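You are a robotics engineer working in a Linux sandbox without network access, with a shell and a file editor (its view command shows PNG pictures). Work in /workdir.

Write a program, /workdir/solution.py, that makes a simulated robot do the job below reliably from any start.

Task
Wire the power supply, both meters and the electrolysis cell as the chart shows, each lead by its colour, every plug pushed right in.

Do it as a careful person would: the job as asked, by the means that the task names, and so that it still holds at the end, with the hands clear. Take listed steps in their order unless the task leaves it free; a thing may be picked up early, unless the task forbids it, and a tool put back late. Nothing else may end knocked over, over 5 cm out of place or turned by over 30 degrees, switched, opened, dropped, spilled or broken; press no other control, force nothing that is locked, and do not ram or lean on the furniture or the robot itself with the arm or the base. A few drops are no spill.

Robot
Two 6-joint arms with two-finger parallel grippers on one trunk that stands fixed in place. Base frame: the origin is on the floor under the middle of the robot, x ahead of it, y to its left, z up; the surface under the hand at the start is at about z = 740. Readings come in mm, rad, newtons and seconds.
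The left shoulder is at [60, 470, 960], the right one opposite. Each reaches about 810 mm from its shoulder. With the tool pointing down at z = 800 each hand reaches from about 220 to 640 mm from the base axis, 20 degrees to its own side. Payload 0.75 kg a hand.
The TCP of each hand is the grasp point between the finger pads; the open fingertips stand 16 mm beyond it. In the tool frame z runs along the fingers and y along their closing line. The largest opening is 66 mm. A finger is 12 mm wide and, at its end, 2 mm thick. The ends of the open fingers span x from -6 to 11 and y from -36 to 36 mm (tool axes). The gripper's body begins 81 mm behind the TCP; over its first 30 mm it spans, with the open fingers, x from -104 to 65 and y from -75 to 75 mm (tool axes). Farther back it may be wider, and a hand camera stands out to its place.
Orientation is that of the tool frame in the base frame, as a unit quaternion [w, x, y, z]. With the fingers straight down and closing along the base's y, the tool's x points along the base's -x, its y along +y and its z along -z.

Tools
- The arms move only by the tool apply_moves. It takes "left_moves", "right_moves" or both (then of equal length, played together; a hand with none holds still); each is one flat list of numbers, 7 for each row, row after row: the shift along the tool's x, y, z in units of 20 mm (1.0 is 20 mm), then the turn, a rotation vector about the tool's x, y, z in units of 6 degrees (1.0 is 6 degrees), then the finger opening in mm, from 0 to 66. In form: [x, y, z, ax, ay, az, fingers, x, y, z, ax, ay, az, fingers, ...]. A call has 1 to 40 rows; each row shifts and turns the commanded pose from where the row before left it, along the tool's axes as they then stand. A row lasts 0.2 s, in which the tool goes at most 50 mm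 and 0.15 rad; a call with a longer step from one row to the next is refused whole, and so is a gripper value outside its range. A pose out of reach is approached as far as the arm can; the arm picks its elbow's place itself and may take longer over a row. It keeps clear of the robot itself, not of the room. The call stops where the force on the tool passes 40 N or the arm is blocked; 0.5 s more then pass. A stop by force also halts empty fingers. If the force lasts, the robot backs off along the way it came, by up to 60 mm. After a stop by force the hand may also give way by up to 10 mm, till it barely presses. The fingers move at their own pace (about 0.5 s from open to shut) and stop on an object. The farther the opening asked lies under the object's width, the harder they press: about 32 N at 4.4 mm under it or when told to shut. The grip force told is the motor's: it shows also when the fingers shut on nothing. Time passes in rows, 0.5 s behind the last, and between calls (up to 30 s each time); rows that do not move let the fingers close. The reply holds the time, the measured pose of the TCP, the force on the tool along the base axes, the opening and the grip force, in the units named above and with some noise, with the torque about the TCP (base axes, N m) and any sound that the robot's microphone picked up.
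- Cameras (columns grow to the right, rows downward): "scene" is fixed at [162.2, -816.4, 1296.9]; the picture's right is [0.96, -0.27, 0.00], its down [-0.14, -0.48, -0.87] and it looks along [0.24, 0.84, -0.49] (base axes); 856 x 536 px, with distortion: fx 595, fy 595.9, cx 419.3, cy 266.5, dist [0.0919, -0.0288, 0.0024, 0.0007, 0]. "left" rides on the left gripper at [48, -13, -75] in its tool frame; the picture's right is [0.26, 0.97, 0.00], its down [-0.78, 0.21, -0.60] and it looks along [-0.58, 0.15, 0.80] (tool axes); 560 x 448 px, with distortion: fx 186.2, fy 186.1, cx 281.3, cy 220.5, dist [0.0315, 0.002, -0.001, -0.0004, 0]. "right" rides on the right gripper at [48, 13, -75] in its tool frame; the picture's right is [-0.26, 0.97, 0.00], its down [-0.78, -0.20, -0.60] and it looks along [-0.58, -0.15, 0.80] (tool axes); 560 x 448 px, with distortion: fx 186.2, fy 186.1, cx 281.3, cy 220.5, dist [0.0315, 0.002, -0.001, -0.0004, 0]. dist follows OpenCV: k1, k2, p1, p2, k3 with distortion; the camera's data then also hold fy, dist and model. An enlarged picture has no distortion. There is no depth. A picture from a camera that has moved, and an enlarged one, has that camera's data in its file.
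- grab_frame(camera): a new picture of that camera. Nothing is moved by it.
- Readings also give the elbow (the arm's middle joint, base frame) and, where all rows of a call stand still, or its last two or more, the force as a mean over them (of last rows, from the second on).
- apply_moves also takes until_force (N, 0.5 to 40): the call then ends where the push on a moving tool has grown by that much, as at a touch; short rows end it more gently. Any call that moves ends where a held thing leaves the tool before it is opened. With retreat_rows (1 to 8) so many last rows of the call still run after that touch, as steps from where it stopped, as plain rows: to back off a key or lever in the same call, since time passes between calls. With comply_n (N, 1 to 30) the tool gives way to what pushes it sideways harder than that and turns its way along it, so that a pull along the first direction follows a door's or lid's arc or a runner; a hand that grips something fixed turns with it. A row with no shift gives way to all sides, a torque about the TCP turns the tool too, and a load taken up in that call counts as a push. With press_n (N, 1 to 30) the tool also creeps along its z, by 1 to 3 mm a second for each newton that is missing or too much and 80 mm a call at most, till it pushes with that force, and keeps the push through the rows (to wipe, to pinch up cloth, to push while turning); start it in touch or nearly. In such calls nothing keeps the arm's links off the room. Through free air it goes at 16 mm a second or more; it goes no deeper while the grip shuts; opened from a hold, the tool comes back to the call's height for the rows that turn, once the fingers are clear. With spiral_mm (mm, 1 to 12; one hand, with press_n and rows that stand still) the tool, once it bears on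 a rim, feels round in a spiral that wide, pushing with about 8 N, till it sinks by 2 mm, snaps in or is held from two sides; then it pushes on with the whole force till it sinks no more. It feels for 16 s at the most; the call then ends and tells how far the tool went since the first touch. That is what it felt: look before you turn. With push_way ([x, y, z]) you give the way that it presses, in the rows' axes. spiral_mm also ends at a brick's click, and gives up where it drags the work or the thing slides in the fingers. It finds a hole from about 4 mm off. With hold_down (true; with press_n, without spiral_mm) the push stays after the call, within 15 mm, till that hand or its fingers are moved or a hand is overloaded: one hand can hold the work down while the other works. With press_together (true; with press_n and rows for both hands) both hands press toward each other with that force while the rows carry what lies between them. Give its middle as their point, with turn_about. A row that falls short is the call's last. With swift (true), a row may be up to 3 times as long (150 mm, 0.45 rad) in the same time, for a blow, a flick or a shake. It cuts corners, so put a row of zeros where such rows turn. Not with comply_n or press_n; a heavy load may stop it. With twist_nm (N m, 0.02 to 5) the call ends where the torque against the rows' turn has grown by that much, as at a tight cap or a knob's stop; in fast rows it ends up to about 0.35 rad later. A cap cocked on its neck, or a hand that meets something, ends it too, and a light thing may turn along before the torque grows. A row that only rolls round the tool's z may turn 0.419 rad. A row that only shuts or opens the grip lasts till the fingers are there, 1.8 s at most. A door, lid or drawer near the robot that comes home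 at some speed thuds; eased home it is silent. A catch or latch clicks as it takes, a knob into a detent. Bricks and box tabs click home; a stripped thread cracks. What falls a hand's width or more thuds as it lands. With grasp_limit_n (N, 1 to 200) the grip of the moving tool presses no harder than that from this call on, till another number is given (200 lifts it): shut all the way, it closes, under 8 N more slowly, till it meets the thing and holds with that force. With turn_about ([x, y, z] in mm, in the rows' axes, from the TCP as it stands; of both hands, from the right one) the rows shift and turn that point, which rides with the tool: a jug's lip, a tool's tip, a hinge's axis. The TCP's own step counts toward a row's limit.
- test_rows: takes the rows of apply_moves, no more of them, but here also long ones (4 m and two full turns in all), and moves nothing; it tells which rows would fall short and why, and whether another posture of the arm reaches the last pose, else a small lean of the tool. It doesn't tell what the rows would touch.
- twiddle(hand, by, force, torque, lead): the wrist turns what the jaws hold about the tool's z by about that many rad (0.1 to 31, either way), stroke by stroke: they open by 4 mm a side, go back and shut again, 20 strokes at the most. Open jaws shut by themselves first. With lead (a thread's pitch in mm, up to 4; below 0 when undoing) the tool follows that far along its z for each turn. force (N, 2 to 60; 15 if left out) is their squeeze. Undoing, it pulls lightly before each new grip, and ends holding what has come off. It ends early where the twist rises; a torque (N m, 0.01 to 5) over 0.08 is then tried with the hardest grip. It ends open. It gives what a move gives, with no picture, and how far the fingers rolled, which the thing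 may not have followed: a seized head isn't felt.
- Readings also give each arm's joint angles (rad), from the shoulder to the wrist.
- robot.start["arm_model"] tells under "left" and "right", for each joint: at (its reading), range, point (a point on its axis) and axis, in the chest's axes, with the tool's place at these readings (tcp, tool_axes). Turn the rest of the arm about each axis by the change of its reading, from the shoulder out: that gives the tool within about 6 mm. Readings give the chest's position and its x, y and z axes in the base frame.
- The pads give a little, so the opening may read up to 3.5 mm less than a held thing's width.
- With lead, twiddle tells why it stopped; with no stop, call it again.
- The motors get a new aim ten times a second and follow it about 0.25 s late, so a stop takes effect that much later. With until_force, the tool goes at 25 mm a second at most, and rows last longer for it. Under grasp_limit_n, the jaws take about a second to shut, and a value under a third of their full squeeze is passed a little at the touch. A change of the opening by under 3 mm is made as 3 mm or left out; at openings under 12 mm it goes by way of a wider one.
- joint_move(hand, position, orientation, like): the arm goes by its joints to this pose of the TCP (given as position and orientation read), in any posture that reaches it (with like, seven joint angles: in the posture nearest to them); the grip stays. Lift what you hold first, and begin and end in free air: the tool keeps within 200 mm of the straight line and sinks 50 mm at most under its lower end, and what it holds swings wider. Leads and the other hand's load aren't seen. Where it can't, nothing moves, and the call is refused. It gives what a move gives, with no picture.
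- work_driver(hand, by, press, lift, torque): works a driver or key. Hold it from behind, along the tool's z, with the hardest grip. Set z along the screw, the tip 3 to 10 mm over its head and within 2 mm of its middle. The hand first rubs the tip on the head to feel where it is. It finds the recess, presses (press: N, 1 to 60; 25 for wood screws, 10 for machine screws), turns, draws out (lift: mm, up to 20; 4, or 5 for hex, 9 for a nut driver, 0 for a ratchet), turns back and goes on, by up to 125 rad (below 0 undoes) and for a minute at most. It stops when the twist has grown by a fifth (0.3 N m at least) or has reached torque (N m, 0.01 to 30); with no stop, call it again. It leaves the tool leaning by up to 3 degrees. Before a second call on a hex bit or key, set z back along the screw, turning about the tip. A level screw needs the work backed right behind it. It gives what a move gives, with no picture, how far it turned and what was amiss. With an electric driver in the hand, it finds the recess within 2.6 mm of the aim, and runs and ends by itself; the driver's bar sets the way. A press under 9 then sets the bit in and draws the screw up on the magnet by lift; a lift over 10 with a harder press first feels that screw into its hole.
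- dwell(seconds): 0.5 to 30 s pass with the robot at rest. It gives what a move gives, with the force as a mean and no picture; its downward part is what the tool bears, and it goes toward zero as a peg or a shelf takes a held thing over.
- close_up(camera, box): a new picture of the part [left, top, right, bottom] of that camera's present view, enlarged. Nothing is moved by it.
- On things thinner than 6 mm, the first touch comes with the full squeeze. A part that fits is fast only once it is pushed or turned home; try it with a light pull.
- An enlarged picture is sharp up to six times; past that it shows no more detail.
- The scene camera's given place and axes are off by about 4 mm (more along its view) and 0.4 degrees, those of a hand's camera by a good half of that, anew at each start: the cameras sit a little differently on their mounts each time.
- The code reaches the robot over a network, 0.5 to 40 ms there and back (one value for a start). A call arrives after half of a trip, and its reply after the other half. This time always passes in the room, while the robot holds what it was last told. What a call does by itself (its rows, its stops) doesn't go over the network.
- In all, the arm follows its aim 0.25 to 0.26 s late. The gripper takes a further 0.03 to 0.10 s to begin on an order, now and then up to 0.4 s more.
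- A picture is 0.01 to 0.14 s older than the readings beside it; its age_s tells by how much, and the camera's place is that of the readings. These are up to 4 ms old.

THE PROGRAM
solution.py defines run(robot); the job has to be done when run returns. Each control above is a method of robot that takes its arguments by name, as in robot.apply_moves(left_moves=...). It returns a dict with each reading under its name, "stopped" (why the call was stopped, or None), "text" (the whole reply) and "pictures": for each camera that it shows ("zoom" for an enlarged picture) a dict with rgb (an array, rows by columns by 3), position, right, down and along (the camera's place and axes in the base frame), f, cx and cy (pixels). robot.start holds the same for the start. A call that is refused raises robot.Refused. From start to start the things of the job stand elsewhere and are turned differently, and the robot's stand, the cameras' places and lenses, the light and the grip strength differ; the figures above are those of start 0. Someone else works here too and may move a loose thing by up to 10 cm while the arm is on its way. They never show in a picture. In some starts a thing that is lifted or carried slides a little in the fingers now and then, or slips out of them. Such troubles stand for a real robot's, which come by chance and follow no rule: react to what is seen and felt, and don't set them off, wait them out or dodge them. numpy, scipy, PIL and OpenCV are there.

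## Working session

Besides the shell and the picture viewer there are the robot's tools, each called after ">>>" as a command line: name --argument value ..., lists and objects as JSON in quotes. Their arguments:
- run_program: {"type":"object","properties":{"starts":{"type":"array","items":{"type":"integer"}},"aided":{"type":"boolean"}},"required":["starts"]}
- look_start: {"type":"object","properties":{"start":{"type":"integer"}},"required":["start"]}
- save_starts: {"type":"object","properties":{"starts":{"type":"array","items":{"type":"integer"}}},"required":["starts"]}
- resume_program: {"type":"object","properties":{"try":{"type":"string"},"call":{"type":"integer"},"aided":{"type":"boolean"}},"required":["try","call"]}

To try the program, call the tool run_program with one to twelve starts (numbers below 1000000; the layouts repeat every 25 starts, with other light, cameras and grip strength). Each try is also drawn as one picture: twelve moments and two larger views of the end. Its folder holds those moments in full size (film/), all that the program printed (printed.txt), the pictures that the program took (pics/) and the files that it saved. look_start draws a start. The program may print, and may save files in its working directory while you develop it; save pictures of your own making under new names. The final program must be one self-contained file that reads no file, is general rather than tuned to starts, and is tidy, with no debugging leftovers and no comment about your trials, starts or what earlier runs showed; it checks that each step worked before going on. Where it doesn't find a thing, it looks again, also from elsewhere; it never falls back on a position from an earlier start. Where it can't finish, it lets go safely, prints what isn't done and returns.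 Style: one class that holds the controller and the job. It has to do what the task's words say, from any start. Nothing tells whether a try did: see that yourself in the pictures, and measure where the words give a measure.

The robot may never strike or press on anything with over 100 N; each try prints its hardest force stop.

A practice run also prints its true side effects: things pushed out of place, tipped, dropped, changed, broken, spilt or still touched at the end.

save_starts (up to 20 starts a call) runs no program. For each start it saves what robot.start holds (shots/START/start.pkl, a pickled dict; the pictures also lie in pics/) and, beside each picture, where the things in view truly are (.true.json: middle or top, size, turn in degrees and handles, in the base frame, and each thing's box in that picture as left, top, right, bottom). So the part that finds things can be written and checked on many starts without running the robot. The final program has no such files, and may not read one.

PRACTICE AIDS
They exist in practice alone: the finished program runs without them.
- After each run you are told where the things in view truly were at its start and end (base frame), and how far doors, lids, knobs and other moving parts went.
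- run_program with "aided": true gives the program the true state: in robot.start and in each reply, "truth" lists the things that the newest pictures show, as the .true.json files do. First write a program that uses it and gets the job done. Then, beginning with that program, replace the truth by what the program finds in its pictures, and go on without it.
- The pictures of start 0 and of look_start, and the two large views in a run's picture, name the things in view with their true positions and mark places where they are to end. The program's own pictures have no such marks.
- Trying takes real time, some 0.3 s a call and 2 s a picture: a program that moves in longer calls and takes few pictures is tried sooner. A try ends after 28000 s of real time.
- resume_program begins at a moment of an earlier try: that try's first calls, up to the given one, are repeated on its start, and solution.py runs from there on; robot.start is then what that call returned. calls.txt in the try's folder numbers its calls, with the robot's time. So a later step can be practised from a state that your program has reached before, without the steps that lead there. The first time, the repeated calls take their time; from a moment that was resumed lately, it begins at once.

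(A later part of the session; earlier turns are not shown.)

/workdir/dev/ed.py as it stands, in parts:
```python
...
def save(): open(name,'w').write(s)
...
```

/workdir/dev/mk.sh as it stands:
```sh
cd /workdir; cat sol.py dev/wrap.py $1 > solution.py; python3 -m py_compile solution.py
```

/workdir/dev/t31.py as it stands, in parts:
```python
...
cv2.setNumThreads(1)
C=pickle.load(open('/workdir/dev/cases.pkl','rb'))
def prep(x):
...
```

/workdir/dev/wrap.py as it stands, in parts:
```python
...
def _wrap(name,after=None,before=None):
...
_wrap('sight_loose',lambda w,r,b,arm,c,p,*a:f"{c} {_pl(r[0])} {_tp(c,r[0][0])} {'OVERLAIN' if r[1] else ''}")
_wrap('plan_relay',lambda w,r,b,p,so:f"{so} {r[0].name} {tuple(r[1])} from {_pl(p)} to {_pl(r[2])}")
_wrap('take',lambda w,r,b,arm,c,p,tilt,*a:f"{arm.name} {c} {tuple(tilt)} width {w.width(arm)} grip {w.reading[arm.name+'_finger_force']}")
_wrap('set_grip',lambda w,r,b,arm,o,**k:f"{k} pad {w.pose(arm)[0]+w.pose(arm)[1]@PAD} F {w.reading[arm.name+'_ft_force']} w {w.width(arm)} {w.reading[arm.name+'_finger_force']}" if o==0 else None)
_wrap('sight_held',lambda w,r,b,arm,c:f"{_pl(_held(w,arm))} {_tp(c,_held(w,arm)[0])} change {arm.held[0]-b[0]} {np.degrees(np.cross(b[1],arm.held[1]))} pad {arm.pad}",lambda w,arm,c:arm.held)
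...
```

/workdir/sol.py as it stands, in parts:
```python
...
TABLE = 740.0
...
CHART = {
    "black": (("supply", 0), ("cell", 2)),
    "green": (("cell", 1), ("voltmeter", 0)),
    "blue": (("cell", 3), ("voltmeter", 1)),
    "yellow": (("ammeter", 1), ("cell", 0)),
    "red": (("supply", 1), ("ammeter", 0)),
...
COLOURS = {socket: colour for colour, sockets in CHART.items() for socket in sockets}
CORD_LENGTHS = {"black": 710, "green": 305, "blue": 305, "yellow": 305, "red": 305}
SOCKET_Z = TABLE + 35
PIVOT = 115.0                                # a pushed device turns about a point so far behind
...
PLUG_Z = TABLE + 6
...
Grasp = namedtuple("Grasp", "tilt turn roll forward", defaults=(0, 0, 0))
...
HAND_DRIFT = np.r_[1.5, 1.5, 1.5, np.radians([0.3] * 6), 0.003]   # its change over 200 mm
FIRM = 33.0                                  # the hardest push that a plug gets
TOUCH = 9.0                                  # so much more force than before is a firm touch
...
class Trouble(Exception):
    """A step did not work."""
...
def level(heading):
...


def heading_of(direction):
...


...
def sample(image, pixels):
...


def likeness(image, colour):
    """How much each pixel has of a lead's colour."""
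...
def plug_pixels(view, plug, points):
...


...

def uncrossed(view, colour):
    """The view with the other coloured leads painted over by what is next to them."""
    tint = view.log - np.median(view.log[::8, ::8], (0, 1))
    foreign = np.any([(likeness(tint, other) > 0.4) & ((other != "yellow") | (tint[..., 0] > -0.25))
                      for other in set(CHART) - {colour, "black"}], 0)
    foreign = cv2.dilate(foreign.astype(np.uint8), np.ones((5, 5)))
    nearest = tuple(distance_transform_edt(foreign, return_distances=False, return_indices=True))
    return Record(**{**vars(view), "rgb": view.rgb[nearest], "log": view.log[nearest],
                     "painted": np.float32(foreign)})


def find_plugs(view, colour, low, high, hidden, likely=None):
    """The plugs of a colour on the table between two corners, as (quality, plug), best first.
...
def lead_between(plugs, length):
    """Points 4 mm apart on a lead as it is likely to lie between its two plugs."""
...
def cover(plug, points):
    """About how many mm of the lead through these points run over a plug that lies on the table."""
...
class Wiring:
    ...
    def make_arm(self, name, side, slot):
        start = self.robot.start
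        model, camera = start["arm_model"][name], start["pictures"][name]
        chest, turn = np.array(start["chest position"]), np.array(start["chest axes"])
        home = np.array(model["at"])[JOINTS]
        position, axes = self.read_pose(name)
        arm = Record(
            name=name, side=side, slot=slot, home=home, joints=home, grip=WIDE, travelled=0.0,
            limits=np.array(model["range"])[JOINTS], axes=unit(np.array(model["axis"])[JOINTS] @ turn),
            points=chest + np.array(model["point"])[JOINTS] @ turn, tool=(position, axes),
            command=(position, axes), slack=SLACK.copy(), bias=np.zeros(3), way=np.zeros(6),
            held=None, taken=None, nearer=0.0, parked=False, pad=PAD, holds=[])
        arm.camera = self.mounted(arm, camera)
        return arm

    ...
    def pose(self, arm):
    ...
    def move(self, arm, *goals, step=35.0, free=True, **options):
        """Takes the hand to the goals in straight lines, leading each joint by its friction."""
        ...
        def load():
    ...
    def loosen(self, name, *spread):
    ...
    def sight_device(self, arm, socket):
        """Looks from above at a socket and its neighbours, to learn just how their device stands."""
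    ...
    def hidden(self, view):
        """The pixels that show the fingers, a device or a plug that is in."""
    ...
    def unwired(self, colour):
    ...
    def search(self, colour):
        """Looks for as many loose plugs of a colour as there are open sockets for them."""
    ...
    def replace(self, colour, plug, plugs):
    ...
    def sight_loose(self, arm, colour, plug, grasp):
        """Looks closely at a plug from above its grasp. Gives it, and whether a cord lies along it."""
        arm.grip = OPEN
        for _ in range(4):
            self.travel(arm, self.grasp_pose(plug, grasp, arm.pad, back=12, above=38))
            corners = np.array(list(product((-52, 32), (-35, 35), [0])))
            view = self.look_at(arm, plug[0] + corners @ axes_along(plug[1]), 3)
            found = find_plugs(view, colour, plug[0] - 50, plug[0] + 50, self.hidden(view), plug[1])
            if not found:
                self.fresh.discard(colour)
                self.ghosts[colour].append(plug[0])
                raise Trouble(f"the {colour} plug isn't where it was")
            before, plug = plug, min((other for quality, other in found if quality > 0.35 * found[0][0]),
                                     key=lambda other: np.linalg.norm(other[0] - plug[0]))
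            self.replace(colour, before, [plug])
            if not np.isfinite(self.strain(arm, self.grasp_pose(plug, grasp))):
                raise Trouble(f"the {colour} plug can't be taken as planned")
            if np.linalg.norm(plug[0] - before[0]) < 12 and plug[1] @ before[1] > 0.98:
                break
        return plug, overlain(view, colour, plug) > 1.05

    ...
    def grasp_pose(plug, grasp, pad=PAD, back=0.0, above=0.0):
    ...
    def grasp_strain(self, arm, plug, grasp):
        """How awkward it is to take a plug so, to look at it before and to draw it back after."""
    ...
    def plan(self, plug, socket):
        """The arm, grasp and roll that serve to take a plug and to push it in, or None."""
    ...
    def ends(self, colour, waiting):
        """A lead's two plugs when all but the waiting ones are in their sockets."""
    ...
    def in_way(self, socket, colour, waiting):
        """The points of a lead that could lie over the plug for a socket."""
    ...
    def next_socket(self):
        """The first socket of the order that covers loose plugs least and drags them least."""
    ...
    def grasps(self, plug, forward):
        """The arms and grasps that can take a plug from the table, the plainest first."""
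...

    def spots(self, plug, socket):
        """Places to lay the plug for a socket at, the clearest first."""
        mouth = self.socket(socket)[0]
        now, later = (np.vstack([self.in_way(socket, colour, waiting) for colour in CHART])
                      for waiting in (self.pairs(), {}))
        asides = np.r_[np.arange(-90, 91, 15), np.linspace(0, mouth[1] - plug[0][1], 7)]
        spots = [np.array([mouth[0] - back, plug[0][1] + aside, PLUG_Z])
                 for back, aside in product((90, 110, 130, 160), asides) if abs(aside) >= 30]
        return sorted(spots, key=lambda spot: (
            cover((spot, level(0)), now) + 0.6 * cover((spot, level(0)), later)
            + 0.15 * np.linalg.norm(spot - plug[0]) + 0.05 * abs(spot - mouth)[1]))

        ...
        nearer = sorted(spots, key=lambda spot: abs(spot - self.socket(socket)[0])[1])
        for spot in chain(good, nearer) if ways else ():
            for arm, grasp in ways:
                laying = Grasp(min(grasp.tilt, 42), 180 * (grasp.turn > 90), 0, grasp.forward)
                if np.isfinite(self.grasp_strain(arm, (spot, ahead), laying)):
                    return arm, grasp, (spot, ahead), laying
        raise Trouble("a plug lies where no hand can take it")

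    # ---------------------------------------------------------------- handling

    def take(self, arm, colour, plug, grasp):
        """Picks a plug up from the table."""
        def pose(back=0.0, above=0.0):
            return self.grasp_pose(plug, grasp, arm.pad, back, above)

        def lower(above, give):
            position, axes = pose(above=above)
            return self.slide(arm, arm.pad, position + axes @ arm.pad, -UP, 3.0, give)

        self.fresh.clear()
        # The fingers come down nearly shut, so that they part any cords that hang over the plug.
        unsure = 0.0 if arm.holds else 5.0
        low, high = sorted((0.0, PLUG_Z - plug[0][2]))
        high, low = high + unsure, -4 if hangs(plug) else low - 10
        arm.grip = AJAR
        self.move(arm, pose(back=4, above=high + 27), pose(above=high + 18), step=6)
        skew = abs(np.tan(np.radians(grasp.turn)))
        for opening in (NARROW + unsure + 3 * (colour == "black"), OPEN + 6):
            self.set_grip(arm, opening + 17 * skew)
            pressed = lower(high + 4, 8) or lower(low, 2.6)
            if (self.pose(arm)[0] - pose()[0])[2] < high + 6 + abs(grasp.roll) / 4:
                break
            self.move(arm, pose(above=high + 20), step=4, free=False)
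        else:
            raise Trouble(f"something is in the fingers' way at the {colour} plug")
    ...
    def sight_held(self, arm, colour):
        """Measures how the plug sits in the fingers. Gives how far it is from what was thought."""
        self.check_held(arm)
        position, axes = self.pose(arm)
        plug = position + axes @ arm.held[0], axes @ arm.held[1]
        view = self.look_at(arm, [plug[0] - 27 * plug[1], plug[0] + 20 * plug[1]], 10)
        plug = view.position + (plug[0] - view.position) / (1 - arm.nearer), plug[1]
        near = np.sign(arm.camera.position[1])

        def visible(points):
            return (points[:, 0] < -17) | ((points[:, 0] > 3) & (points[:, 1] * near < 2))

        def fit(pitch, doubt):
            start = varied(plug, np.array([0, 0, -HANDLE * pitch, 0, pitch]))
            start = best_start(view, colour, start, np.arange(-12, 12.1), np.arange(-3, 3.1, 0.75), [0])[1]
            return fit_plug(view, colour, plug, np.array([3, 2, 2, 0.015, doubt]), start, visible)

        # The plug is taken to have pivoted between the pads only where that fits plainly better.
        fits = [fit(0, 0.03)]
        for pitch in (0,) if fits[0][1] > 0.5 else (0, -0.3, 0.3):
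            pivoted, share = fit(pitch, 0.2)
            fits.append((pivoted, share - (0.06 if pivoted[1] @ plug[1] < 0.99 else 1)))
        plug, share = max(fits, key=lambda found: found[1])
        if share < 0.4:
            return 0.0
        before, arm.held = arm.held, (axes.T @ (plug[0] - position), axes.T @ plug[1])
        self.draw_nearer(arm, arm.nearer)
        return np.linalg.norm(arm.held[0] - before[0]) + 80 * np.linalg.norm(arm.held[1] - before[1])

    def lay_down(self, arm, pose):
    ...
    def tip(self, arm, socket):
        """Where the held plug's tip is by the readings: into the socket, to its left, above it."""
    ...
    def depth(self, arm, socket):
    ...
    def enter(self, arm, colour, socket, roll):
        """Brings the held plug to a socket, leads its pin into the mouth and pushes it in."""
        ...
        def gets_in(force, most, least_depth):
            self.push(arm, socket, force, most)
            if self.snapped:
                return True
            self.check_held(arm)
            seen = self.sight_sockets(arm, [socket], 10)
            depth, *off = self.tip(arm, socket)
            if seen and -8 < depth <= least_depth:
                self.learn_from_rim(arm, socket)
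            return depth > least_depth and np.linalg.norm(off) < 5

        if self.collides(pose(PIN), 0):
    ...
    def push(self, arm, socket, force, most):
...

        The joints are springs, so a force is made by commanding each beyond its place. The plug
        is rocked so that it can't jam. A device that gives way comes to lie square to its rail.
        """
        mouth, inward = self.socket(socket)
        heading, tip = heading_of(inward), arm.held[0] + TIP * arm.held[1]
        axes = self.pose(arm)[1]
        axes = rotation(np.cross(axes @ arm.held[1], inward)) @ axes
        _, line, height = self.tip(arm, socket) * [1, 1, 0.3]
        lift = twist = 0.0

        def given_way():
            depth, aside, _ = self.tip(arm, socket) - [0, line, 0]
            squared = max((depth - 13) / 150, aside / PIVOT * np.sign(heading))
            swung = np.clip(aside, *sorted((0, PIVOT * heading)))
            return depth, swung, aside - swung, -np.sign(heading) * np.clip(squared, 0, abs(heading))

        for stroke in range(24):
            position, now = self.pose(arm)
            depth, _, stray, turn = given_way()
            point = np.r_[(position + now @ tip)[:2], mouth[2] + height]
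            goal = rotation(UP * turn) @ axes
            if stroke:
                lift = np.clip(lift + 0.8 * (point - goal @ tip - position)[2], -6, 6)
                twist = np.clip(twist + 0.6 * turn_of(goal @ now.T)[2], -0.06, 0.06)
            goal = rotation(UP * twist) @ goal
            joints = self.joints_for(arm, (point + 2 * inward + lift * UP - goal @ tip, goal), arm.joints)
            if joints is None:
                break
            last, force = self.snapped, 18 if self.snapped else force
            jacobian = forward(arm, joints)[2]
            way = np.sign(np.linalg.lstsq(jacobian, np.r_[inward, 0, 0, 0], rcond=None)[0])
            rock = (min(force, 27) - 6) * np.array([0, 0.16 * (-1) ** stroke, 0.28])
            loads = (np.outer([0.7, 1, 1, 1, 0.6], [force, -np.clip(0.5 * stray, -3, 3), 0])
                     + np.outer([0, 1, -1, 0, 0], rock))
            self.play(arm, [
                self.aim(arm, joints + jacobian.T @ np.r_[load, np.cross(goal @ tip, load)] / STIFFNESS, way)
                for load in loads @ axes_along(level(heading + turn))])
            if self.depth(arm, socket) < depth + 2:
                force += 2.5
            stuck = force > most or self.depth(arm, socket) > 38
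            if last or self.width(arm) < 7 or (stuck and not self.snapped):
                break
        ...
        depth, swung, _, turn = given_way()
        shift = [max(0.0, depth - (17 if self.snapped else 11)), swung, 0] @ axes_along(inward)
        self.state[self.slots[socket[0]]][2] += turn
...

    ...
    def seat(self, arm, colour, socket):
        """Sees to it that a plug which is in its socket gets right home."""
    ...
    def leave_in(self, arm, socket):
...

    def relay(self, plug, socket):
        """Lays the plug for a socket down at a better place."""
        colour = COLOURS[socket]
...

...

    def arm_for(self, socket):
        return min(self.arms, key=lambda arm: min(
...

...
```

View /workdir/v/m.png

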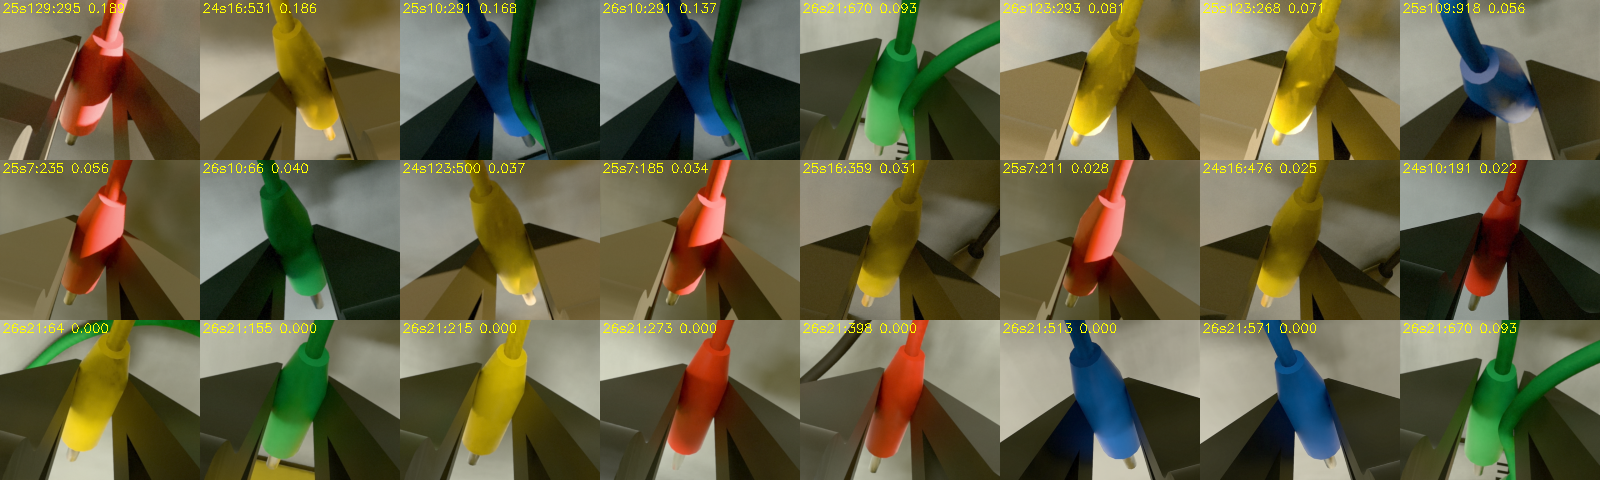

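```bash
cd /workdir && cat dev/ed.py && cat > /tmp/ed1.py <<'E'
import sys; sys.path.insert(0,'/workdir/dev')
s=open('/workdir/sol.py').read()
def rep(a,b):
    global s
    assert s.count(a)==1,(s.count(a),a)
    s=s.replace(a,b)
def between(a,b,new):
    global s
    i=s.index(a); j=s.index(b,i); s=s[:i]+new+s[j:]
rep('FIRM = 33.0 ','FIRM = 31.0 ')
rep('''def uncrossed(view, colour):''','''def snagged(view, colour, plug):
    """Whether another lead's cord lies between the fingers with the plug that they hold."""
    beside = np.array([list(product(np.arange(-8.0, 13), np.arange(-8, 9), [0]))])
    pixels = sample(view.log, plug_pixels(view, plug, beside))
    return any(np.mean(likeness(pixels, other) > vivid) > 0.14
               for other, vivid in VIVID.items() if other != colour)


def uncrossed(view, colour):''')
rep('''SOCKET_Z = TABLE + 35''','''VIVID = {"green": 0.35, "blue": 0.35, "red": 0.7, "yellow": 1.4}   # more than any light tints things
SOCKET_Z = TABLE + 35''')
rep('held=None, taken=None, nearer=0.0, parked=False,','held=None, taken=None, nearer=0.0, snagged=False, parked=False,')
rep('''            found = find_plugs(view, colour, plug[0] - 50, plug[0] + 50, self.hidden(view), plug[1])
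''','''            found = find_plugs(view, colour, plug[0] - 50, plug[0] + 50, self.hidden(view), plug[1])
            found = [(quality, other) for quality, other in found if other[0][2] < PLUG_Z + 15]
''')
between('    def spots(self','    # ---------------------------------------------------------------- handling','''    def cords(self, socket, waiting):
        return np.vstack([self.in_way(socket, colour, waiting) for colour in CHART])

    def spots(self, plug, socket, toll):
        """Places to lay the plug for a socket at, the clearest first; each mm there costs the toll."""
        mouth = self.socket(socket)[0]
        now, later = self.cords(socket, self.pairs()), self.cords(socket, {})
        backs = 90, 110, 130, 160, np.clip(mouth[0] - plug[0][0] + 20, 70, 190)
        asides = np.r_[np.arange(-90, 91, 15), np.linspace(0, mouth[1] - plug[0][1], 7)]
        spots = [np.array([mouth[0] - back, plug[0][1] + aside, PLUG_Z])
                 for back, aside in product(backs, asides) if abs(aside) >= 30]
        return sorted(spots, key=lambda spot: (
            cover((spot, level(0)), now) + 0.6 * cover((spot, level(0)), later)
            + toll * np.linalg.norm(spot - plug[0]) + 0.05 * abs(spot - mouth)[1]))

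    def plan_relay(self, plug, socket, ways, tangled):
        """One of the ways (arm, grasp) to take a plug, and a place and grasp for laying it down.

        From there the plug can be wired, or else it is at least nearer to its socket. A tangled
        plug goes only a short way, as it may drag a cord along.
        """
        heading, spots = heading_of(plug[1]), self.spots(plug, socket, 0.8 if tangled else 0.15)
        ahead = level(heading - np.clip(heading, -1.6, 1.6))
        good = (spot for spot in spots if tangled or all(
            self.plan((spot + [0, aside, 0], level(0)), socket) for aside in (-15, 15)))
        nearer = sorted(spots, key=lambda spot: abs(spot - self.socket(socket)[0])[1])
        for spot in chain(good, nearer) if ways else ():
            for arm, grasp in ways:
                laying = Grasp(min(grasp.tilt, 42), 180 * (grasp.turn > 90), 0, grasp.forward)
                if np.isfinite(self.grasp_strain(arm, (spot, ahead), laying)):
                    return arm, grasp, (spot, ahead), laying
        raise Trouble("a plug lies where no hand can take it")

''')
rep('''        self.move(arm, pose(back=4, above=high + 27), pose(above=high + 18), step=6)
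''','''        self.move(arm, pose(22, high + 30), pose(22, high + 19), pose(0, high + 18), step=7)
''')
rep('''        # The fingers come down nearly shut, so that they part any cords that hang over the plug.
''','''        # The fingers come from behind nearly shut, so that they part any cords that hang over the plug.
''')
rep('''        plug, share = max(fits, key=lambda found: found[1])
        if share < 0.4:''','''        plug, share = max(fits, key=lambda found: found[1])
        arm.snagged = snagged(view, colour, plug)
        if share < 0.4:''')
rep('''            return depth > least_depth and np.linalg.norm(off) < 5
''','''            return depth > least_depth and (np.linalg.norm(off) < 5 or most == FIRM)
''')
rep('''            loads = (np.outer([0.7, 1, 1, 1, 0.6], [force, -np.clip(0.5 * stray, -3, 3), 0])
                     + np.outer([0, 1, -1, 0, 0], rock))
''','''            load = force, -np.clip(0.5 * stray, -3, 3), -0.3 * rock[2]
            loads = np.outer([0.7, 1, 1, 1, 0.6], load) + np.outer([0, 1, -1, 0, 0], rock)
''')
rep('''            stuck = force > most or self.depth(arm, socket) > 38
''','''            depth, _, above = self.tip(arm, socket)
            tips = force > 20 and above > height + 4
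            stuck = force > most or depth > 38 or tips or "force" in (self.reading["stopped"] or "")
''')
rep('(17 if self.snapped else 11)','(17 if self.snapped else 12)')
between('    def relay(self','    def arm_for(','''    def relay(self, plug, socket, tangled=False):
        """Takes the plug for a socket and lays it down at a better place."""
        colour, tries = COLOURS[socket], self.setbacks[socket]
        self.setbacks[socket] += 1
        tangled |= tries > 0 or cover(plug, self.cords(socket, self.pairs())) > 35
        ways = list(islice(self.grasps(plug, (0, 0, 7, -6)[(tries + 1) % 4]), 12))
        arm, grasp, _, _ = self.plan_relay(plug, socket, ways, tangled and self.relays[socket] < 3)
        seen, covered = self.sight_loose(arm, colour, plug, grasp)
        self.take(arm, colour, seen, grasp)
        self.lay_aside(arm, grasp, seen, socket, tangled or covered)

    def lay_aside(self, arm, grasp, plug, socket, tangled):
        """Lays a plug that has just been taken down elsewhere, and looks what that has moved."""
        tangled = (tangled and self.relays[socket] < 3) or (arm.snagged and self.relays[socket] < 6)
        _, _, spot, laying = self.plan_relay(plug, socket, [(arm, grasp)], tangled)
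        self.lay_down(arm, self.grasp_pose(spot, laying, arm.pad))
        self.replace(COLOURS[socket], plug, [spot])
        self.setbacks[socket] = 0
        self.relays[socket] += 1
        if tangled and self.plugged:
            nearest = min(self.plugged, key=lambda other: np.linalg.norm(self.socket(other)[0] - plug[0]))
            self.loosen(nearest[0], 3, 3, 0.03)
            self.sight_device(self.arm_for(nearest), nearest)
        self.search(COLOURS[socket])

    def wire(self, plug, socket):
        """Takes a plug and pushes it into its socket, unless it first has to be laid elsewhere."""
        colour, way = COLOURS[socket], self.plan(plug, socket)
        if way is None or self.setbacks[socket] % 4:
            return self.relay(plug, socket)
        arm, grasp, roll = way
        self.sight_device(arm, socket)
        seen, covered = self.sight_loose(arm, colour, plug, grasp)
        if covered and self.relays[socket] < 3:
            return self.relay(seen, socket, tangled=True)
        self.setbacks[socket] += 1
        self.take(arm, colour, seen, grasp)
        if arm.snagged and self.relays[socket] < 4:
            return self.lay_aside(arm, grasp, seen, socket, tangled=True)
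        self.enter(arm, colour, socket, roll)
        self.replace(colour, seen, [])
        self.setbacks[socket] = 0
        self.leave_in(arm, socket)
        self.seat(arm, colour, socket)
        if self.unwired(colour):
            self.search(colour)

    def wire_next(self):
        """Wires the plug whose turn it is; but first clears away any that its cord would cover."""
        socket = self.next_socket()
        colour, pairs = COLOURS[socket], self.pairs()
        if colour not in self.fresh:
            return self.search(colour)
        mouth, inward = self.socket(socket)
        lead = lead_between(self.ends(colour, {**pairs, socket: None}), CORD_LENGTHS[colour])
        lanes = (mouth - np.outer(np.arange(0, 120, 4), inward),
                 lead[-36:] if CHART[colour].index(socket) else lead[:36])
        for other, plug in pairs.items():
            if (other != socket and self.relays[other] + self.setbacks[other] < 2
                    and max(cover(plug, lane) for lane in lanes) > 20):
                return self.relay(plug, other)
        self.wire(pairs[socket], socket)

''')
open('/workdir/sol.py','w').write(s)
E
python3 /tmp/ed1.py && python3 - <<'E'
s=open('/workdir/dev/wrap.py').read()
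s=s.replace("""_wrap('plan_relay',lambda w,r,b,p,so:f"{so} {r[0].name}""","""_wrap('plan_relay',lambda w,r,b,p,so,ways,t:f"{so} {'TANGLED' if t else ''} {r[0].name}""")
s=s.replace("""grip {w.reading[arm.name+'_finger_force']}")
_wrap('set_grip'""","""grip {w.reading[arm.name+'_finger_force']} {'SNAGGED' if arm.snagged else ''}")
_wrap('set_grip'""")
open('/workdir/dev/wrap.py','w').write(s)
E
sh dev/mk.sh
```

```text
s=None
def load(f):
    global s,name; name=f; s=open(f).read()
def save(): open(name,'w').write(s)
def rep(a,b,n=1):
    global s
    assert s.count(a)>=1,a
    s=s.replace(a,b) if n==0 else s.replace(a,b,n)
def between(a,b,new):
    global s
    i=s.index(a); j=s.index(b,i); s=s[:i]+new+s[j:]
```

```bash
cd /workdir && python3 - <<'E'
import sys; sys.path.insert(0,'dev')
import ed
ed.load('sol.py')
ed.rep("_, line, height = self.tip(arm, socket) * [1, 1, 0.3]","_, line, height = self.tip(arm, socket)")
ed.rep("mouth[2] + height]","mouth[2] + 0.3 * height]")
ed.rep("above > height + 4","above > max(height, 0) + 3")
ed.save()
E
sh dev/mk.sh; df -h /workdir | tail -1; du -sh runs
```

```text
/dev/vda        252G  7.8G   74G  10% /
4.0G	runs
```

>>> run_program --starts '[21,10,123,9,20,23,0,1,2,4,5,6]' --aided true

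```text
start 21: the program ran to its end; ended at 1023 s after 780 calls; force stops 0; side effects: none; picture: runs/029_start21/film.png
truly, at the start (base frame, mm): red lead middle [357.0, 427.0, 743.0]; red plug middle [443.0, 493.0, 746.0], turned -80.0 degrees; red plug middle [460.0, 395.0, 746.0], turned -80.0 degrees; yellow lead middle [271.0, 127.0, 745.0]; yellow plug middle [346.0, 202.0, 746.0], turned -73.0 degrees; yellow plug middle [380.0, 112.0, 746.0], turned -73.0 degrees; black lead middle [286.0, 145.0, 742.0]; black plug middle [442.0, 335.0, 746.0], turned -92.0 degrees; black plug middle [431.0, -55.0, 746.0], turned -92.0 degrees; green lead middle [382.0, 142.0, 743.0]; green plug middle [481.0, 198.0, 746.0], turned -89.0 degrees; green plug middle [483.0, 88.0, 746.0], turned -89.0 degrees; blue lead middle [299.0, -110.0, 743.0]; blue plug middle [407.0, -105.0, 746.0], turned -115.0 degrees; blue plug middle [365.0, -196.0, 746.0], turned -115.0 degrees; power supply middle [587.0, 419.0, 796.0], turned -89.0 degrees
truly, at the end (base frame, mm): red lead middle [432.0, 326.0, 758.0]; red plug middle [523.0, 395.0, 775.0], turned -88.0 degrees; red plug middle [525.0, 261.0, 775.0], turned -90.0 degrees; yellow lead middle [435.0, 144.0, 767.0]; yellow plug middle [525.0, 213.0, 775.0], turned -90.0 degrees; yellow plug middle [525.0, 113.0, 775.0], turned -90.0 degrees; black lead middle [380.0, 221.0, 750.0]; black plug middle [522.0, 439.0, 775.0], turned -88.0 degrees; black plug middle [525.0, 21.0, 775.0], turned -90.0 degrees; green lead middle [447.0, 2.0, 764.0]; green plug middle [525.0, 73.0, 775.0], turned -90.0 degrees; green plug middle [525.0, -119.0, 775.0], turned -91.0 degrees; blue lead middle [434.0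, -93.0, 758.0]; blue plug middle [525.0, -19.0, 775.0], turned -90.0 degrees; blue plug middle [525.0, -167.0, 775.0], turned -90.0 degrees; power supply middle [594.0, 419.0, 796.0], turned -88.0 degrees
A step failed: the red plug can't be taken as planned.
A step failed: something is in the fingers' way at the green plug.

start 10: the program ran to its end; ended at 1262 s after 907 calls; force stops 0; side effects: none; picture: runs/029_start10/film.png
truly, at the start (base frame, mm): red lead middle [367.0, 324.0, 743.0]; red plug middle [465.0, 370.0, 746.0], turned -92.0 degrees; red plug middle [461.0, 270.0, 746.0], turned -92.0 degrees; yellow lead middle [356.0, 67.0, 744.0]; yellow plug middle [443.0, 136.0, 746.0], turned -80.0 degrees; yellow plug middle [456.0, 39.0, 746.0], turned -74.0 degrees; black lead middle [272.0, 14.0, 739.0]; black plug middle [450.0, 183.0, 746.0], turned -99.0 degrees; black plug middle [387.0, -201.0, 746.0], turned -99.0 degrees; green lead middle [351.0, -38.0, 745.0]; green plug middle [464.0, -16.0, 746.0], turned -106.0 degrees; green plug middle [429.0, -120.0, 746.0], turned -106.0 degrees; blue lead middle [355.0, -293.0, 743.0]; blue plug middle [460.0, -269.0, 746.0], turned -105.0 degrees; blue plug middle [435.0, -366.0, 746.0], turned -105.0 degrees; ammeter middle [580.0, 78.0, 801.0], turned -91.0 degrees
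truly, at the end (base frame, mm): red lead middle [444.0, 195.0, 752.0]; red plug middle [516.0, 240.0, 775.0], turned -89.0 degrees; red plug middle [525.0, 112.0, 775.0], turned -90.0 degrees; yellow lead middle [442.0, -15.0, 759.0]; yellow plug middle [525.0, 64.0, 775.0], turned -90.0 degrees; yellow plug middle [525.0, -37.0, 775.0], turned -90.0 degrees; black lead middle [402.0, 26.0, 751.0]; black plug middle [518.0, 284.0, 775.0], turned -89.0 degrees; black plug middle [525.0, -129.0, 775.0], turned -90.0 degrees; green lead middle [435.0, -161.0, 762.0]; green plug middle [525.0, -77.0, 775.0], turned -90.0 degrees; green plug middle [525.0, -261.0, 775.0], turned -90.0 degrees; blue lead middle [435.0, -222.0, 764.0]; blue plug middle [525.0, -169.0, 775.0], turned -90.0 degrees; blue plug middle [525.0, -309.0, 775.0], turned -90.0 degrees; voltmeter middle [596.0, -285.0, 801.0], turned -90.0 degrees
A step failed: the fingers didn't close on the plug alone.
A step failed: the yellow plug can't be taken as planned.
A step failed: a plug lies where no hand can take it.
A step failed: something is in the fingers' way at the red plug.
A step failed: something is in the fingers' way at the red plug.
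A step failed: something is in the fingers' way at the red plug.
A step failed: a plug lies where no hand can take it.

start 123: the program ran to its end; ended at 899 s after 731 calls; force stops 0; side effects: none; picture: runs/029_start123/film.png
truly, at the start (base frame, mm): red lead middle [235.0, 158.0, 744.0]; red plug middle [331.0, 211.0, 746.0], turned -87.0 degrees; red plug middle [331.0, 109.0, 746.0], turned -89.0 degrees; yellow lead middle [321.0, 24.0, 743.0]; yellow plug middle [409.0, 87.0, 746.0], turned -82.0 degrees; yellow plug middle [424.0, -12.0, 746.0], turned -82.0 degrees; black lead middle [255.0, 1.0, 742.0]; black plug middle [408.0, 192.0, 746.0], turned -91.0 degrees; black plug middle [399.0, -198.0, 746.0], turned -91.0 degrees; green lead middle [318.0, -113.0, 743.0]; green plug middle [419.0, -58.0, 746.0], turned -90.0 degrees; green plug middle [419.0, -168.0, 746.0], turned -90.0 degrees; blue lead middle [298.0, -296.0, 743.0]; blue plug middle [399.0, -256.0, 746.0], turned -96.0 degrees; blue plug middle [389.0, -355.0, 746.0], turned -96.0 degrees; electrolysis cell middle [536.0, -102.0, 814.0], turned -86.0 degrees
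truly, at the end (base frame, mm): red lead middle [379.0, 164.0, 759.0]; red plug middle [470.0, 233.0, 775.0], turned -86.0 degrees; red plug middle [475.0, 111.0, 775.0], turned -90.0 degrees; yellow lead middle [380.0, 14.0, 758.0]; yellow plug middle [475.0, 63.0, 775.0], turned -90.0 degrees; yellow plug middle [475.0, -35.0, 775.0], turned -90.0 degrees; black lead middle [344.0, 88.0, 751.0]; black plug middle [466.0, 277.0, 775.0], turned -86.0 degrees; black plug middle [475.0, -127.0, 775.0], turned -90.0 degrees; green lead middle [384.0, -171.0, 760.0]; green plug middle [475.0, -75.0, 775.0], turned -90.0 degrees; green plug middle [475.0, -269.0, 775.0], turned -90.0 degrees; blue lead middle [384.0, -241.0, 758.0]; blue plug middle [475.0, -167.0, 775.0], turned -90.0 degrees; blue plug middle [475.0, -317.0, 775.0], turned -90.0 degrees; voltmeter middle [546.0, -293.0, 801.0], turned -90.0 degrees

start 9: the program ran to its end; ended at 880 s after 702 calls; force stops 0; side effects: none; picture: runs/029_start9/film.png
truly, at the start (base frame, mm): red lead middle [287.0, 256.0, 743.0]; red plug middle [365.0, 332.0, 746.0], turned -73.0 degrees; red plug middle [394.0, 236.0, 746.0], turned -73.0 degrees; yellow lead middle [355.0, 82.0, 743.0]; yellow plug middle [457.0, 119.0, 746.0], turned -97.0 degrees; yellow plug middle [444.0, 19.0, 746.0], turned -97.0 degrees; black lead middle [294.0, -11.0, 743.0]; black plug middle [439.0, 188.0, 746.0], turned -88.0 degrees; black plug middle [441.0, -192.0, 746.0], turned -82.0 degrees; green lead middle [351.0, -106.0, 743.0]; green plug middle [445.0, -40.0, 746.0], turned -84.0 degrees; green plug middle [457.0, -150.0, 746.0], turned -84.0 degrees; blue lead middle [312.0, -253.0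, 744.0]; blue plug middle [418.0, -267.0, 746.0], turned -124.0 degrees; blue plug middle [371.0, -340.0, 746.0], turned -118.0 degrees; voltmeter middle [579.0, -285.0, 801.0], turned -86.0 degrees
truly, at the end (base frame, mm): red lead middle [427.0, 192.0, 763.0]; red plug middle [509.0, 244.0, 775.0], turned -97.0 degrees; red plug middle [525.0, 112.0, 775.0], turned -90.0 degrees; yellow lead middle [431.0, 10.0, 758.0]; yellow plug middle [525.0, 64.0, 775.0], turned -90.0 degrees; yellow plug middle [525.0, -45.0, 775.0], turned -90.0 degrees; black lead middle [398.0, 31.0, 750.0]; black plug middle [514.0, 288.0, 775.0], turned -96.0 degrees; black plug middle [525.0, -137.0, 775.0], turned -90.0 degrees; green lead middle [431.0, -173.0, 762.0]; green plug middle [525.0, -85.0, 775.0], turned -90.0 degrees; green plug middle [525.0, -263.0, 775.0], turned -90.0 degrees; blue lead middle [434.0, -236.0, 757.0]; blue plug middle [525.0, -177.0, 775.0], turned -90.0 degrees; blue plug middle [525.0, -311.0, 775.0], turned -90.0 degrees; power supply middle [582.0, 258.0, 796.0], turned -97.0 degrees
A step failed: the blue plug can't be taken as planned.

start 20: the program ran to its end; ended at 859 s after 693 calls; force stops 1, the hardest at 40 N; side effects: none; picture: runs/029_start20/film.png
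truly, at the start (base frame, mm): red lead middle [299.0, 219.0, 744.0]; red plug middle [398.0, 266.0, 746.0], turned -89.0 degrees; red plug middle [393.0, 163.0, 746.0], turned -95.0 degrees; yellow lead middle [369.0, 137.0, 743.0]; yellow plug middle [477.0, 147.0, 746.0], turned -112.0 degrees; yellow plug middle [439.0, 54.0, 746.0], turned -112.0 degrees; black lead middle [305.0, 34.0, 742.0]; black plug middle [461.0, 223.0, 746.0], turned -92.0 degrees; black plug middle [447.0, -167.0, 746.0], turned -92.0 degrees; green lead middle [362.0, -81.0, 743.0]; green plug middle [454.0, -22.0, 746.0], turned -81.0 degrees; green plug middle [470.0, -131.0, 746.0], turned -81.0 degrees; blue lead middle [261.0, -197.0, 744.0]; blue plug middle [350.0, -141.0, 746.0], turned -86.0 degrees; blue plug middle [364.0, -237.0, 746.0], turned -86.0 degrees; power supply middle [591.0, 309.0, 796.0], turned -90.0 degrees
truly, at the end (base frame, mm): red lead middle [432.0, 223.0, 758.0]; red plug middle [525.0, 287.0, 775.0], turned -90.0 degrees; red plug middle [525.0, 154.0, 775.0], turned -90.0 degrees; yellow lead middle [430.0, 57.0, 758.0]; yellow plug middle [525.0, 106.0, 775.0], turned -90.0 degrees; yellow plug middle [525.0, 13.0, 775.0], turned -90.0 degrees; black lead middle [402.0, 74.0, 751.0]; black plug middle [525.0, 331.0, 775.0], turned -90.0 degrees; black plug middle [525.0, -80.0, 775.0], turned -90.0 degrees; green lead middle [435.0, -123.0, 763.0]; green plug middle [525.0, -27.0, 775.0], turned -90.0 degrees; green plug middle [525.0, -227.0, 775.0], turned -90.0 degrees; blue lead middle [436.0, -185.0, 763.0]; blue plug middle [525.0, -119.0, 775.0], turned -90.0 degrees; blue plug middle [525.0, -275.0, 775.0], turned -90.0 degrees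; power supply middle [596.0, 309.0, 796.0], turned -90.0 degrees

start 23: the program ran to its end; ended at 896 s after 725 calls; force stops 2, the hardest at 45 N; side effects: none; picture: runs/029_start23/film.png
truly, at the start (base frame, mm): red lead middle [235.0, 158.0, 744.0]; red plug middle [331.0, 211.0, 746.0], turned -87.0 degrees; red plug middle [331.0, 109.0, 746.0], turned -89.0 degrees; yellow lead middle [321.0, 24.0, 743.0]; yellow plug middle [409.0, 87.0, 746.0], turned -82.0 degrees; yellow plug middle [424.0, -12.0, 746.0], turned -82.0 degrees; black lead middle [255.0, 1.0, 742.0]; black plug middle [408.0, 192.0, 746.0], turned -91.0 degrees; black plug middle [399.0, -198.0, 746.0], turned -91.0 degrees; green lead middle [318.0, -113.0, 743.0]; green plug middle [419.0, -58.0, 746.0], turned -90.0 degrees; green plug middle [419.0, -168.0, 746.0], turned -90.0 degrees; blue lead middle [298.0, -296.0, 743.0]; blue plug middle [399.0, -256.0, 746.0], turned -96.0 degrees; blue plug middle [389.0, -355.0, 746.0], turned -96.0 degrees; voltmeter middle [540.0, -296.0, 801.0], turned -86.0 degrees
truly, at the end (base frame, mm): red lead middle [383.0, 191.0, 764.0]; red plug middle [475.0, 243.0, 775.0], turned -90.0 degrees; red plug middle [475.0, 113.0, 775.0], turned -90.0 degrees; yellow lead middle [380.0, 14.0, 758.0]; yellow plug middle [475.0, 65.0, 775.0], turned -90.0 degrees; yellow plug middle [475.0, -35.0, 775.0], turned -90.0 degrees; black lead middle [330.0, 45.0, 751.0]; black plug middle [475.0, 287.0, 775.0], turned -89.0 degrees; black plug middle [475.0, -127.0, 775.0], turned -90.0 degrees; green lead middle [383.0, -172.0, 763.0]; green plug middle [475.0, -75.0, 775.0], turned -90.0 degrees; green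 plug middle [474.0, -270.0, 775.0], turned -90.0 degrees; blue lead middle [384.0, -243.0, 758.0]; blue plug middle [475.0, -167.0, 775.0], turned -90.0 degrees; blue plug middle [475.0, -318.0, 775.0], turned -90.0 degrees; voltmeter middle [546.0, -294.0, 801.0], turned -90.0 degrees

start 0: the program ran to its end; ended at 841 s after 688 calls; force stops 0; side effects: none; picture: runs/029_start0/film.png
truly, at the start (base frame, mm): red lead middle [359.0, 265.0, 743.0]; red plug middle [449.0, 325.0, 746.0], turned -84.0 degrees; red plug middle [460.0, 226.0, 746.0], turned -84.0 degrees; yellow lead middle [334.0, 39.0, 743.0]; yellow plug middle [429.0, 93.0, 746.0], turned -88.0 degrees; yellow plug middle [432.0, -7.0, 746.0], turned -88.0 degrees; black lead middle [311.0, -18.0, 742.0]; black plug middle [460.0, 176.0, 746.0], turned -90.0 degrees; black plug middle [458.0, -214.0, 746.0], turned -90.0 degrees; green lead middle [351.0, -84.0, 743.0]; green plug middle [458.0, -44.0, 746.0], turned -99.0 degrees; green plug middle [442.0, -153.0, 746.0], turned -99.0 degrees; blue lead middle [380.0, -316.0, 743.0]; blue plug middle [487.0, -295.0, 746.0], turned -106.0 degrees; blue plug middle [459.0, -391.0, 746.0], turned -106.0 degrees; ammeter middle [592.0, 77.0, 801.0], turned -94.0 degrees
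truly, at the end (base frame, mm): red lead middle [427.0, 180.0, 763.0]; red plug middle [510.0, 243.0, 775.0], turned -91.0 degrees; red plug middle [525.0, 100.0, 775.0], turned -90.0 degrees; yellow lead middle [430.0, 10.0, 758.0]; yellow plug middle [525.0, 52.0, 775.0], turned -90.0 degrees; yellow plug middle [525.0, -33.0, 775.0], turned -90.0 degrees; black lead middle [379.0, 36.0, 750.0]; black plug middle [511.0, 287.0, 775.0], turned -91.0 degrees; black plug middle [525.0, -125.0, 775.0], turned -90.0 degrees; green lead middle [437.0, -168.0, 757.0]; green plug middle [525.0, -73.0, 775.0], turned -90.0 degrees; green plug middle [525.0, -276.0, 775.0], turned -90.0 degrees; blue lead middle [435.0, -244.0, 759.0]; blue plug middle [525.0, -165.0, 775.0], turned -90.0 degrees; blue plug middle [525.0, -324.0, 775.0], turned -90.0 degrees; power supply middle [582.0, 263.0, 796.0], turned -91.0 degrees

start 1: the program ran to its end; ended at 932 s after 748 calls; force stops 0; side effects: none; picture: runs/029_start1/film.png
truly, at the start (base frame, mm): red lead middle [373.0, 329.0, 743.0]; red plug middle [478.0, 355.0, 746.0], turned -103.0 degrees; red plug middle [455.0, 258.0, 746.0], turned -103.0 degrees; yellow lead middle [292.0, 107.0, 744.0]; yellow plug middle [394.0, 119.0, 746.0], turned -113.0 degrees; yellow plug middle [370.0, 26.0, 746.0], turned -113.0 degrees; black lead middle [270.0, -48.0, 740.0]; black plug middle [383.0, 174.0, 746.0], turned -77.0 degrees; black plug middle [447.0, -225.0, 746.0], turned -83.0 degrees; green lead middle [319.0, -83.0, 743.0]; green plug middle [424.0, -37.0, 746.0], turned -95.0 degrees; green plug middle [414.0, -147.0, 746.0], turned -95.0 degrees; blue lead middle [377.0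, -365.0, 743.0]; blue plug middle [466.0, -302.0, 746.0], turned -82.0 degrees; blue plug middle [480.0, -401.0, 746.0], turned -82.0 degrees; ammeter middle [595.0, 87.0, 801.0], turned -90.0 degrees
truly, at the end (base frame, mm): red lead middle [430.0, 181.0, 759.0]; red plug middle [525.0, 240.0, 775.0], turned -90.0 degrees; red plug middle [525.0, 128.0, 775.0], turned -90.0 degrees; yellow lead middle [432.0, 21.0, 759.0]; yellow plug middle [525.0, 80.0, 775.0], turned -90.0 degrees; yellow plug middle [525.0, -45.0, 775.0], turned -90.0 degrees; black lead middle [396.0, 60.0, 751.0]; black plug middle [525.0, 284.0, 775.0], turned -90.0 degrees; black plug middle [525.0, -137.0, 775.0], turned -90.0 degrees; green lead middle [432.0, -172.0, 757.0]; green plug middle [525.0, -85.0, 775.0], turned -90.0 degrees; green plug middle [525.0, -260.0, 775.0], turned -90.0 degrees; blue lead middle [432.0, -242.0, 758.0]; blue plug middle [525.0, -177.0, 775.0], turned -90.0 degrees; blue plug middle [525.0, -308.0, 775.0], turned -90.0 degrees; voltmeter middle [596.0, -284.0, 801.0], turned -90.0 degrees
A step failed: the blue plug can't be taken as planned.

start 2: the program ran to its end; ended at 1009 s after 789 calls; force stops 1, the hardest at 40 N; side effects: none; picture: runs/029_start2/film.png
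truly, at the start (base frame, mm): red lead middle [289.0, 385.0, 743.0]; red plug middle [389.0, 429.0, 746.0], turned -94.0 degrees; red plug middle [382.0, 329.0, 746.0], turned -94.0 degrees; yellow lead middle [281.0, 114.0, 743.0]; yellow plug middle [350.0, 198.0, 746.0], turned -67.0 degrees; yellow plug middle [390.0, 106.0, 746.0], turned -67.0 degrees; black lead middle [239.0, 53.0, 742.0]; black plug middle [365.0, 263.0, 746.0], turned -84.0 degrees; black plug middle [407.0, -125.0, 746.0], turned -84.0 degrees; green lead middle [324.0, 4.0, 743.0]; green plug middle [423.0, 61.0, 746.0], turned -89.0 degrees; green plug middle [426.0, -49.0, 746.0], turned -89.0 degrees; blue lead middle [320.0, -244.0, 743.0]; blue plug middle [415.0, -191.0, 746.0], turned -88.0 degrees; blue plug middle [418.0, -290.0, 746.0], turned -88.0 degrees; ammeter middle [544.0, 187.0, 801.0], turned -90.0 degrees
truly, at the end (base frame, mm): red lead middle [389.0, 294.0, 769.0]; red plug middle [475.0, 212.0, 775.0], turned -90.0 degrees; red plug middle [475.0, 357.0, 775.0], turned -90.0 degrees; yellow lead middle [381.0, 114.0, 758.0]; yellow plug middle [475.0, 164.0, 775.0], turned -90.0 degrees; yellow plug middle [475.0, 63.0, 775.0], turned -90.0 degrees; black lead middle [339.0, 147.0, 752.0]; black plug middle [475.0, 401.0, 775.0], turned -90.0 degrees; black plug middle [475.0, -29.0, 775.0], turned -90.0 degrees; green lead middle [381.0, -64.0, 760.0]; green plug middle [475.0, 23.0, 775.0], turned -90.0 degrees; green plug middle [475.0, -153.0, 775.0], turned -90.0 degrees; blue lead middle [382.0, -134.0, 760.0]; blue plug middle [475.0, -69.0, 775.0], turned -90.0 degrees; blue plug middle [475.0, -201.0, 775.0], turned -91.0 degrees; power supply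 middle [546.0, 379.0, 796.0], turned -90.0 degrees
A step failed: the red plug can't be taken as planned.

start 4: the program ran to its end; ended at 826 s after 668 calls; force stops 0; side effects: none; picture: runs/029_start4/film.png
truly, at the start (base frame, mm): red lead middle [336.0, 318.0, 743.0]; red plug middle [444.0, 324.0, 746.0], turned -114.0 degrees; red plug middle [403.0, 233.0, 746.0], turned -114.0 degrees; yellow lead middle [343.0, 4.0, 743.0]; yellow plug middle [399.0, 97.0, 746.0], turned -59.0 degrees; yellow plug middle [451.0, 12.0, 746.0], turned -59.0 degrees; black lead middle [296.0, -7.0, 742.0]; black plug middle [447.0, 185.0, 746.0], turned -91.0 degrees; black plug middle [441.0, -205.0, 746.0], turned -91.0 degrees; green lead middle [336.0, -107.0, 743.0]; green plug middle [434.0, -46.0, 746.0], turned -87.0 degrees; green plug middle [439.0, -156.0, 746.0], turned -87.0 degrees; blue lead middle [343.0, -283.0, 743.0]; blue plug middle [442.0, -238.0, 746.0], turned -93.0 degrees; blue plug middle [437.0, -338.0, 746.0], turned -93.0 degrees; electrolysis cell middle [585.0, -104.0, 814.0], turned -97.0 degrees
truly, at the end (base frame, mm): red lead middle [430.0, 186.0, 765.0]; red plug middle [518.0, 237.0, 775.0], turned -90.0 degrees; red plug middle [525.0, 110.0, 775.0], turned -90.0 degrees; yellow lead middle [431.0, 8.0, 758.0]; yellow plug middle [525.0, 61.0, 775.0], turned -90.0 degrees; yellow plug middle [525.0, -46.0, 775.0], turned -90.0 degrees; black lead middle [379.0, 40.0, 753.0]; black plug middle [518.0, 281.0, 775.0], turned -89.0 degrees; black plug middle [525.0, -138.0, 775.0], turned -90.0 degrees; green lead middle [434.0, -181.0, 759.0]; green plug middle [525.0, -86.0, 775.0], turned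 -90.0 degrees; green plug middle [525.0, -278.0, 775.0], turned -90.0 degrees; blue lead middle [434.0, -253.0, 758.0]; blue plug middle [525.0, -178.0, 775.0], turned -90.0 degrees; blue plug middle [525.0, -326.0, 775.0], turned -90.0 degrees; voltmeter middle [596.0, -302.0, 801.0], turned -90.0 degrees

start 5: the program ran to its end; ended at 1090 s after 905 calls; force stops 0; side effects: none; picture: runs/029_start5/film.png
truly, at the start (base frame, mm): red lead middle [289.0, 386.0, 743.0]; red plug middle [396.0, 367.0, 746.0], turned -127.0 degrees; red plug middle [336.0, 287.0, 746.0], turned -127.0 degrees; yellow lead middle [318.0, 111.0, 743.0]; yellow plug middle [419.0, 152.0, 746.0], turned -95.0 degrees; yellow plug middle [410.0, 53.0, 746.0], turned -95.0 degrees; black lead middle [266.0, 4.0, 742.0]; black plug middle [391.0, 216.0, 746.0], turned -83.0 degrees; black plug middle [439.0, -171.0, 746.0], turned -83.0 degrees; green lead middle [293.0, -22.0, 743.0]; green plug middle [407.0, -12.0, 746.0], turned -114.0 degrees; green plug middle [363.0, -113.0, 746.0], turned -114.0 degrees; blue lead middle [284.0, -260.0, 743.0]; blue plug middle [384.0, -219.0, 746.0], turned -95.0 degrees; blue plug middle [375.0, -318.0, 746.0], turned -95.0 degrees; electrolysis cell middle [535.0, -47.0, 814.0], turned -93.0 degrees
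truly, at the end (base frame, mm): red lead middle [382.0, 237.0, 762.0]; red plug middle [475.0, 290.0, 775.0], turned -90.0 degrees; red plug middle [475.0, 164.0, 775.0], turned -90.0 degrees; yellow lead middle [380.0, 67.0, 758.0]; yellow plug middle [475.0, 116.0, 775.0], turned -90.0 degrees; yellow plug middle [475.0, 19.0, 775.0], turned -90.0 degrees; black lead middle [338.0, 88.0, 751.0]; black plug middle [475.0, 334.0, 775.0], turned -90.0 degrees; black plug middle [475.0, -73.0, 775.0], turned -90.0 degrees; green lead middle [386.0, -119.0, 757.0]; green plug middle [475.0, -21.0, 775.0], turned -90.0 degrees; green plug middle [475.0, -219.0, 775.0], turned -90.0 degrees; blue lead middle [385.0, -190.0, 758.0]; blue plug middle [475.0, -113.0, 775.0], turned -90.0 degrees; blue plug middle [475.0, -267.0, 775.0], turned -90.0 degrees; power supply middle [546.0, 312.0, 796.0], turned -90.0 degrees
A step failed: the blue plug didn't find its socket.

start 6: the program ran to its end; ended at 811 s after 659 calls; force stops 0; side effects: none; picture: runs/029_start6/film.png
truly, at the start (base frame, mm): red lead middle [286.0, 379.0, 743.0]; red plug middle [390.0, 410.0, 746.0], turned -101.0 degrees; red plug middle [371.0, 312.0, 746.0], turned -101.0 degrees; yellow lead middle [279.0, 98.0, 745.0]; yellow plug middle [350.0, 182.0, 746.0], turned -65.0 degrees; yellow plug middle [386.0, 90.0, 746.0], turned -67.0 degrees; black lead middle [283.0, 41.0, 742.0]; black plug middle [423.0, 241.0, 746.0], turned -88.0 degrees; black plug middle [436.0, -149.0, 746.0], turned -88.0 degrees; green lead middle [311.0, -13.0, 743.0]; green plug middle [410.0, 45.0, 746.0], turned -88.0 degrees; green plug middle [413.0, -65.0, 746.0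], turned -88.0 degrees; blue lead middle [243.0, -195.0, 744.0]; blue plug middle [339.0, -142.0, 746.0], turned -88.0 degrees; blue plug middle [341.0, -243.0, 746.0], turned -89.0 degrees; ammeter middle [542.0, 129.0, 801.0], turned -92.0 degrees
truly, at the end (base frame, mm): red lead middle [377.0, 228.0, 761.0]; red plug middle [462.0, 292.0, 775.0], turned -94.0 degrees; red plug middle [475.0, 152.0, 775.0], turned -90.0 degrees; yellow lead middle [380.0, 57.0, 758.0]; yellow plug middle [475.0, 104.0, 775.0], turned -90.0 degrees; yellow plug middle [475.0, 9.0, 775.0], turned -90.0 degrees; black lead middle [337.0, 79.0, 751.0]; black plug middle [465.0, 335.0, 775.0], turned -93.0 degrees; black plug middle [475.0, -83.0, 775.0], turned -90.0 degrees; green lead middle [382.0, -124.0, 764.0]; green plug middle [475.0, -31.0, 775.0], turned -90.0 degrees; green plug middle [475.0, -216.0, 775.0], turned -90.0 degrees; blue lead middle [389.0, -173.0, 763.0]; blue plug middle [475.0, -123.0, 775.0], turned -90.0 degrees; blue plug middle [475.0, -264.0, 775.0], turned -90.0 degrees; power supply middle [535.0, 309.0, 796.0], turned -94.0 degrees
```

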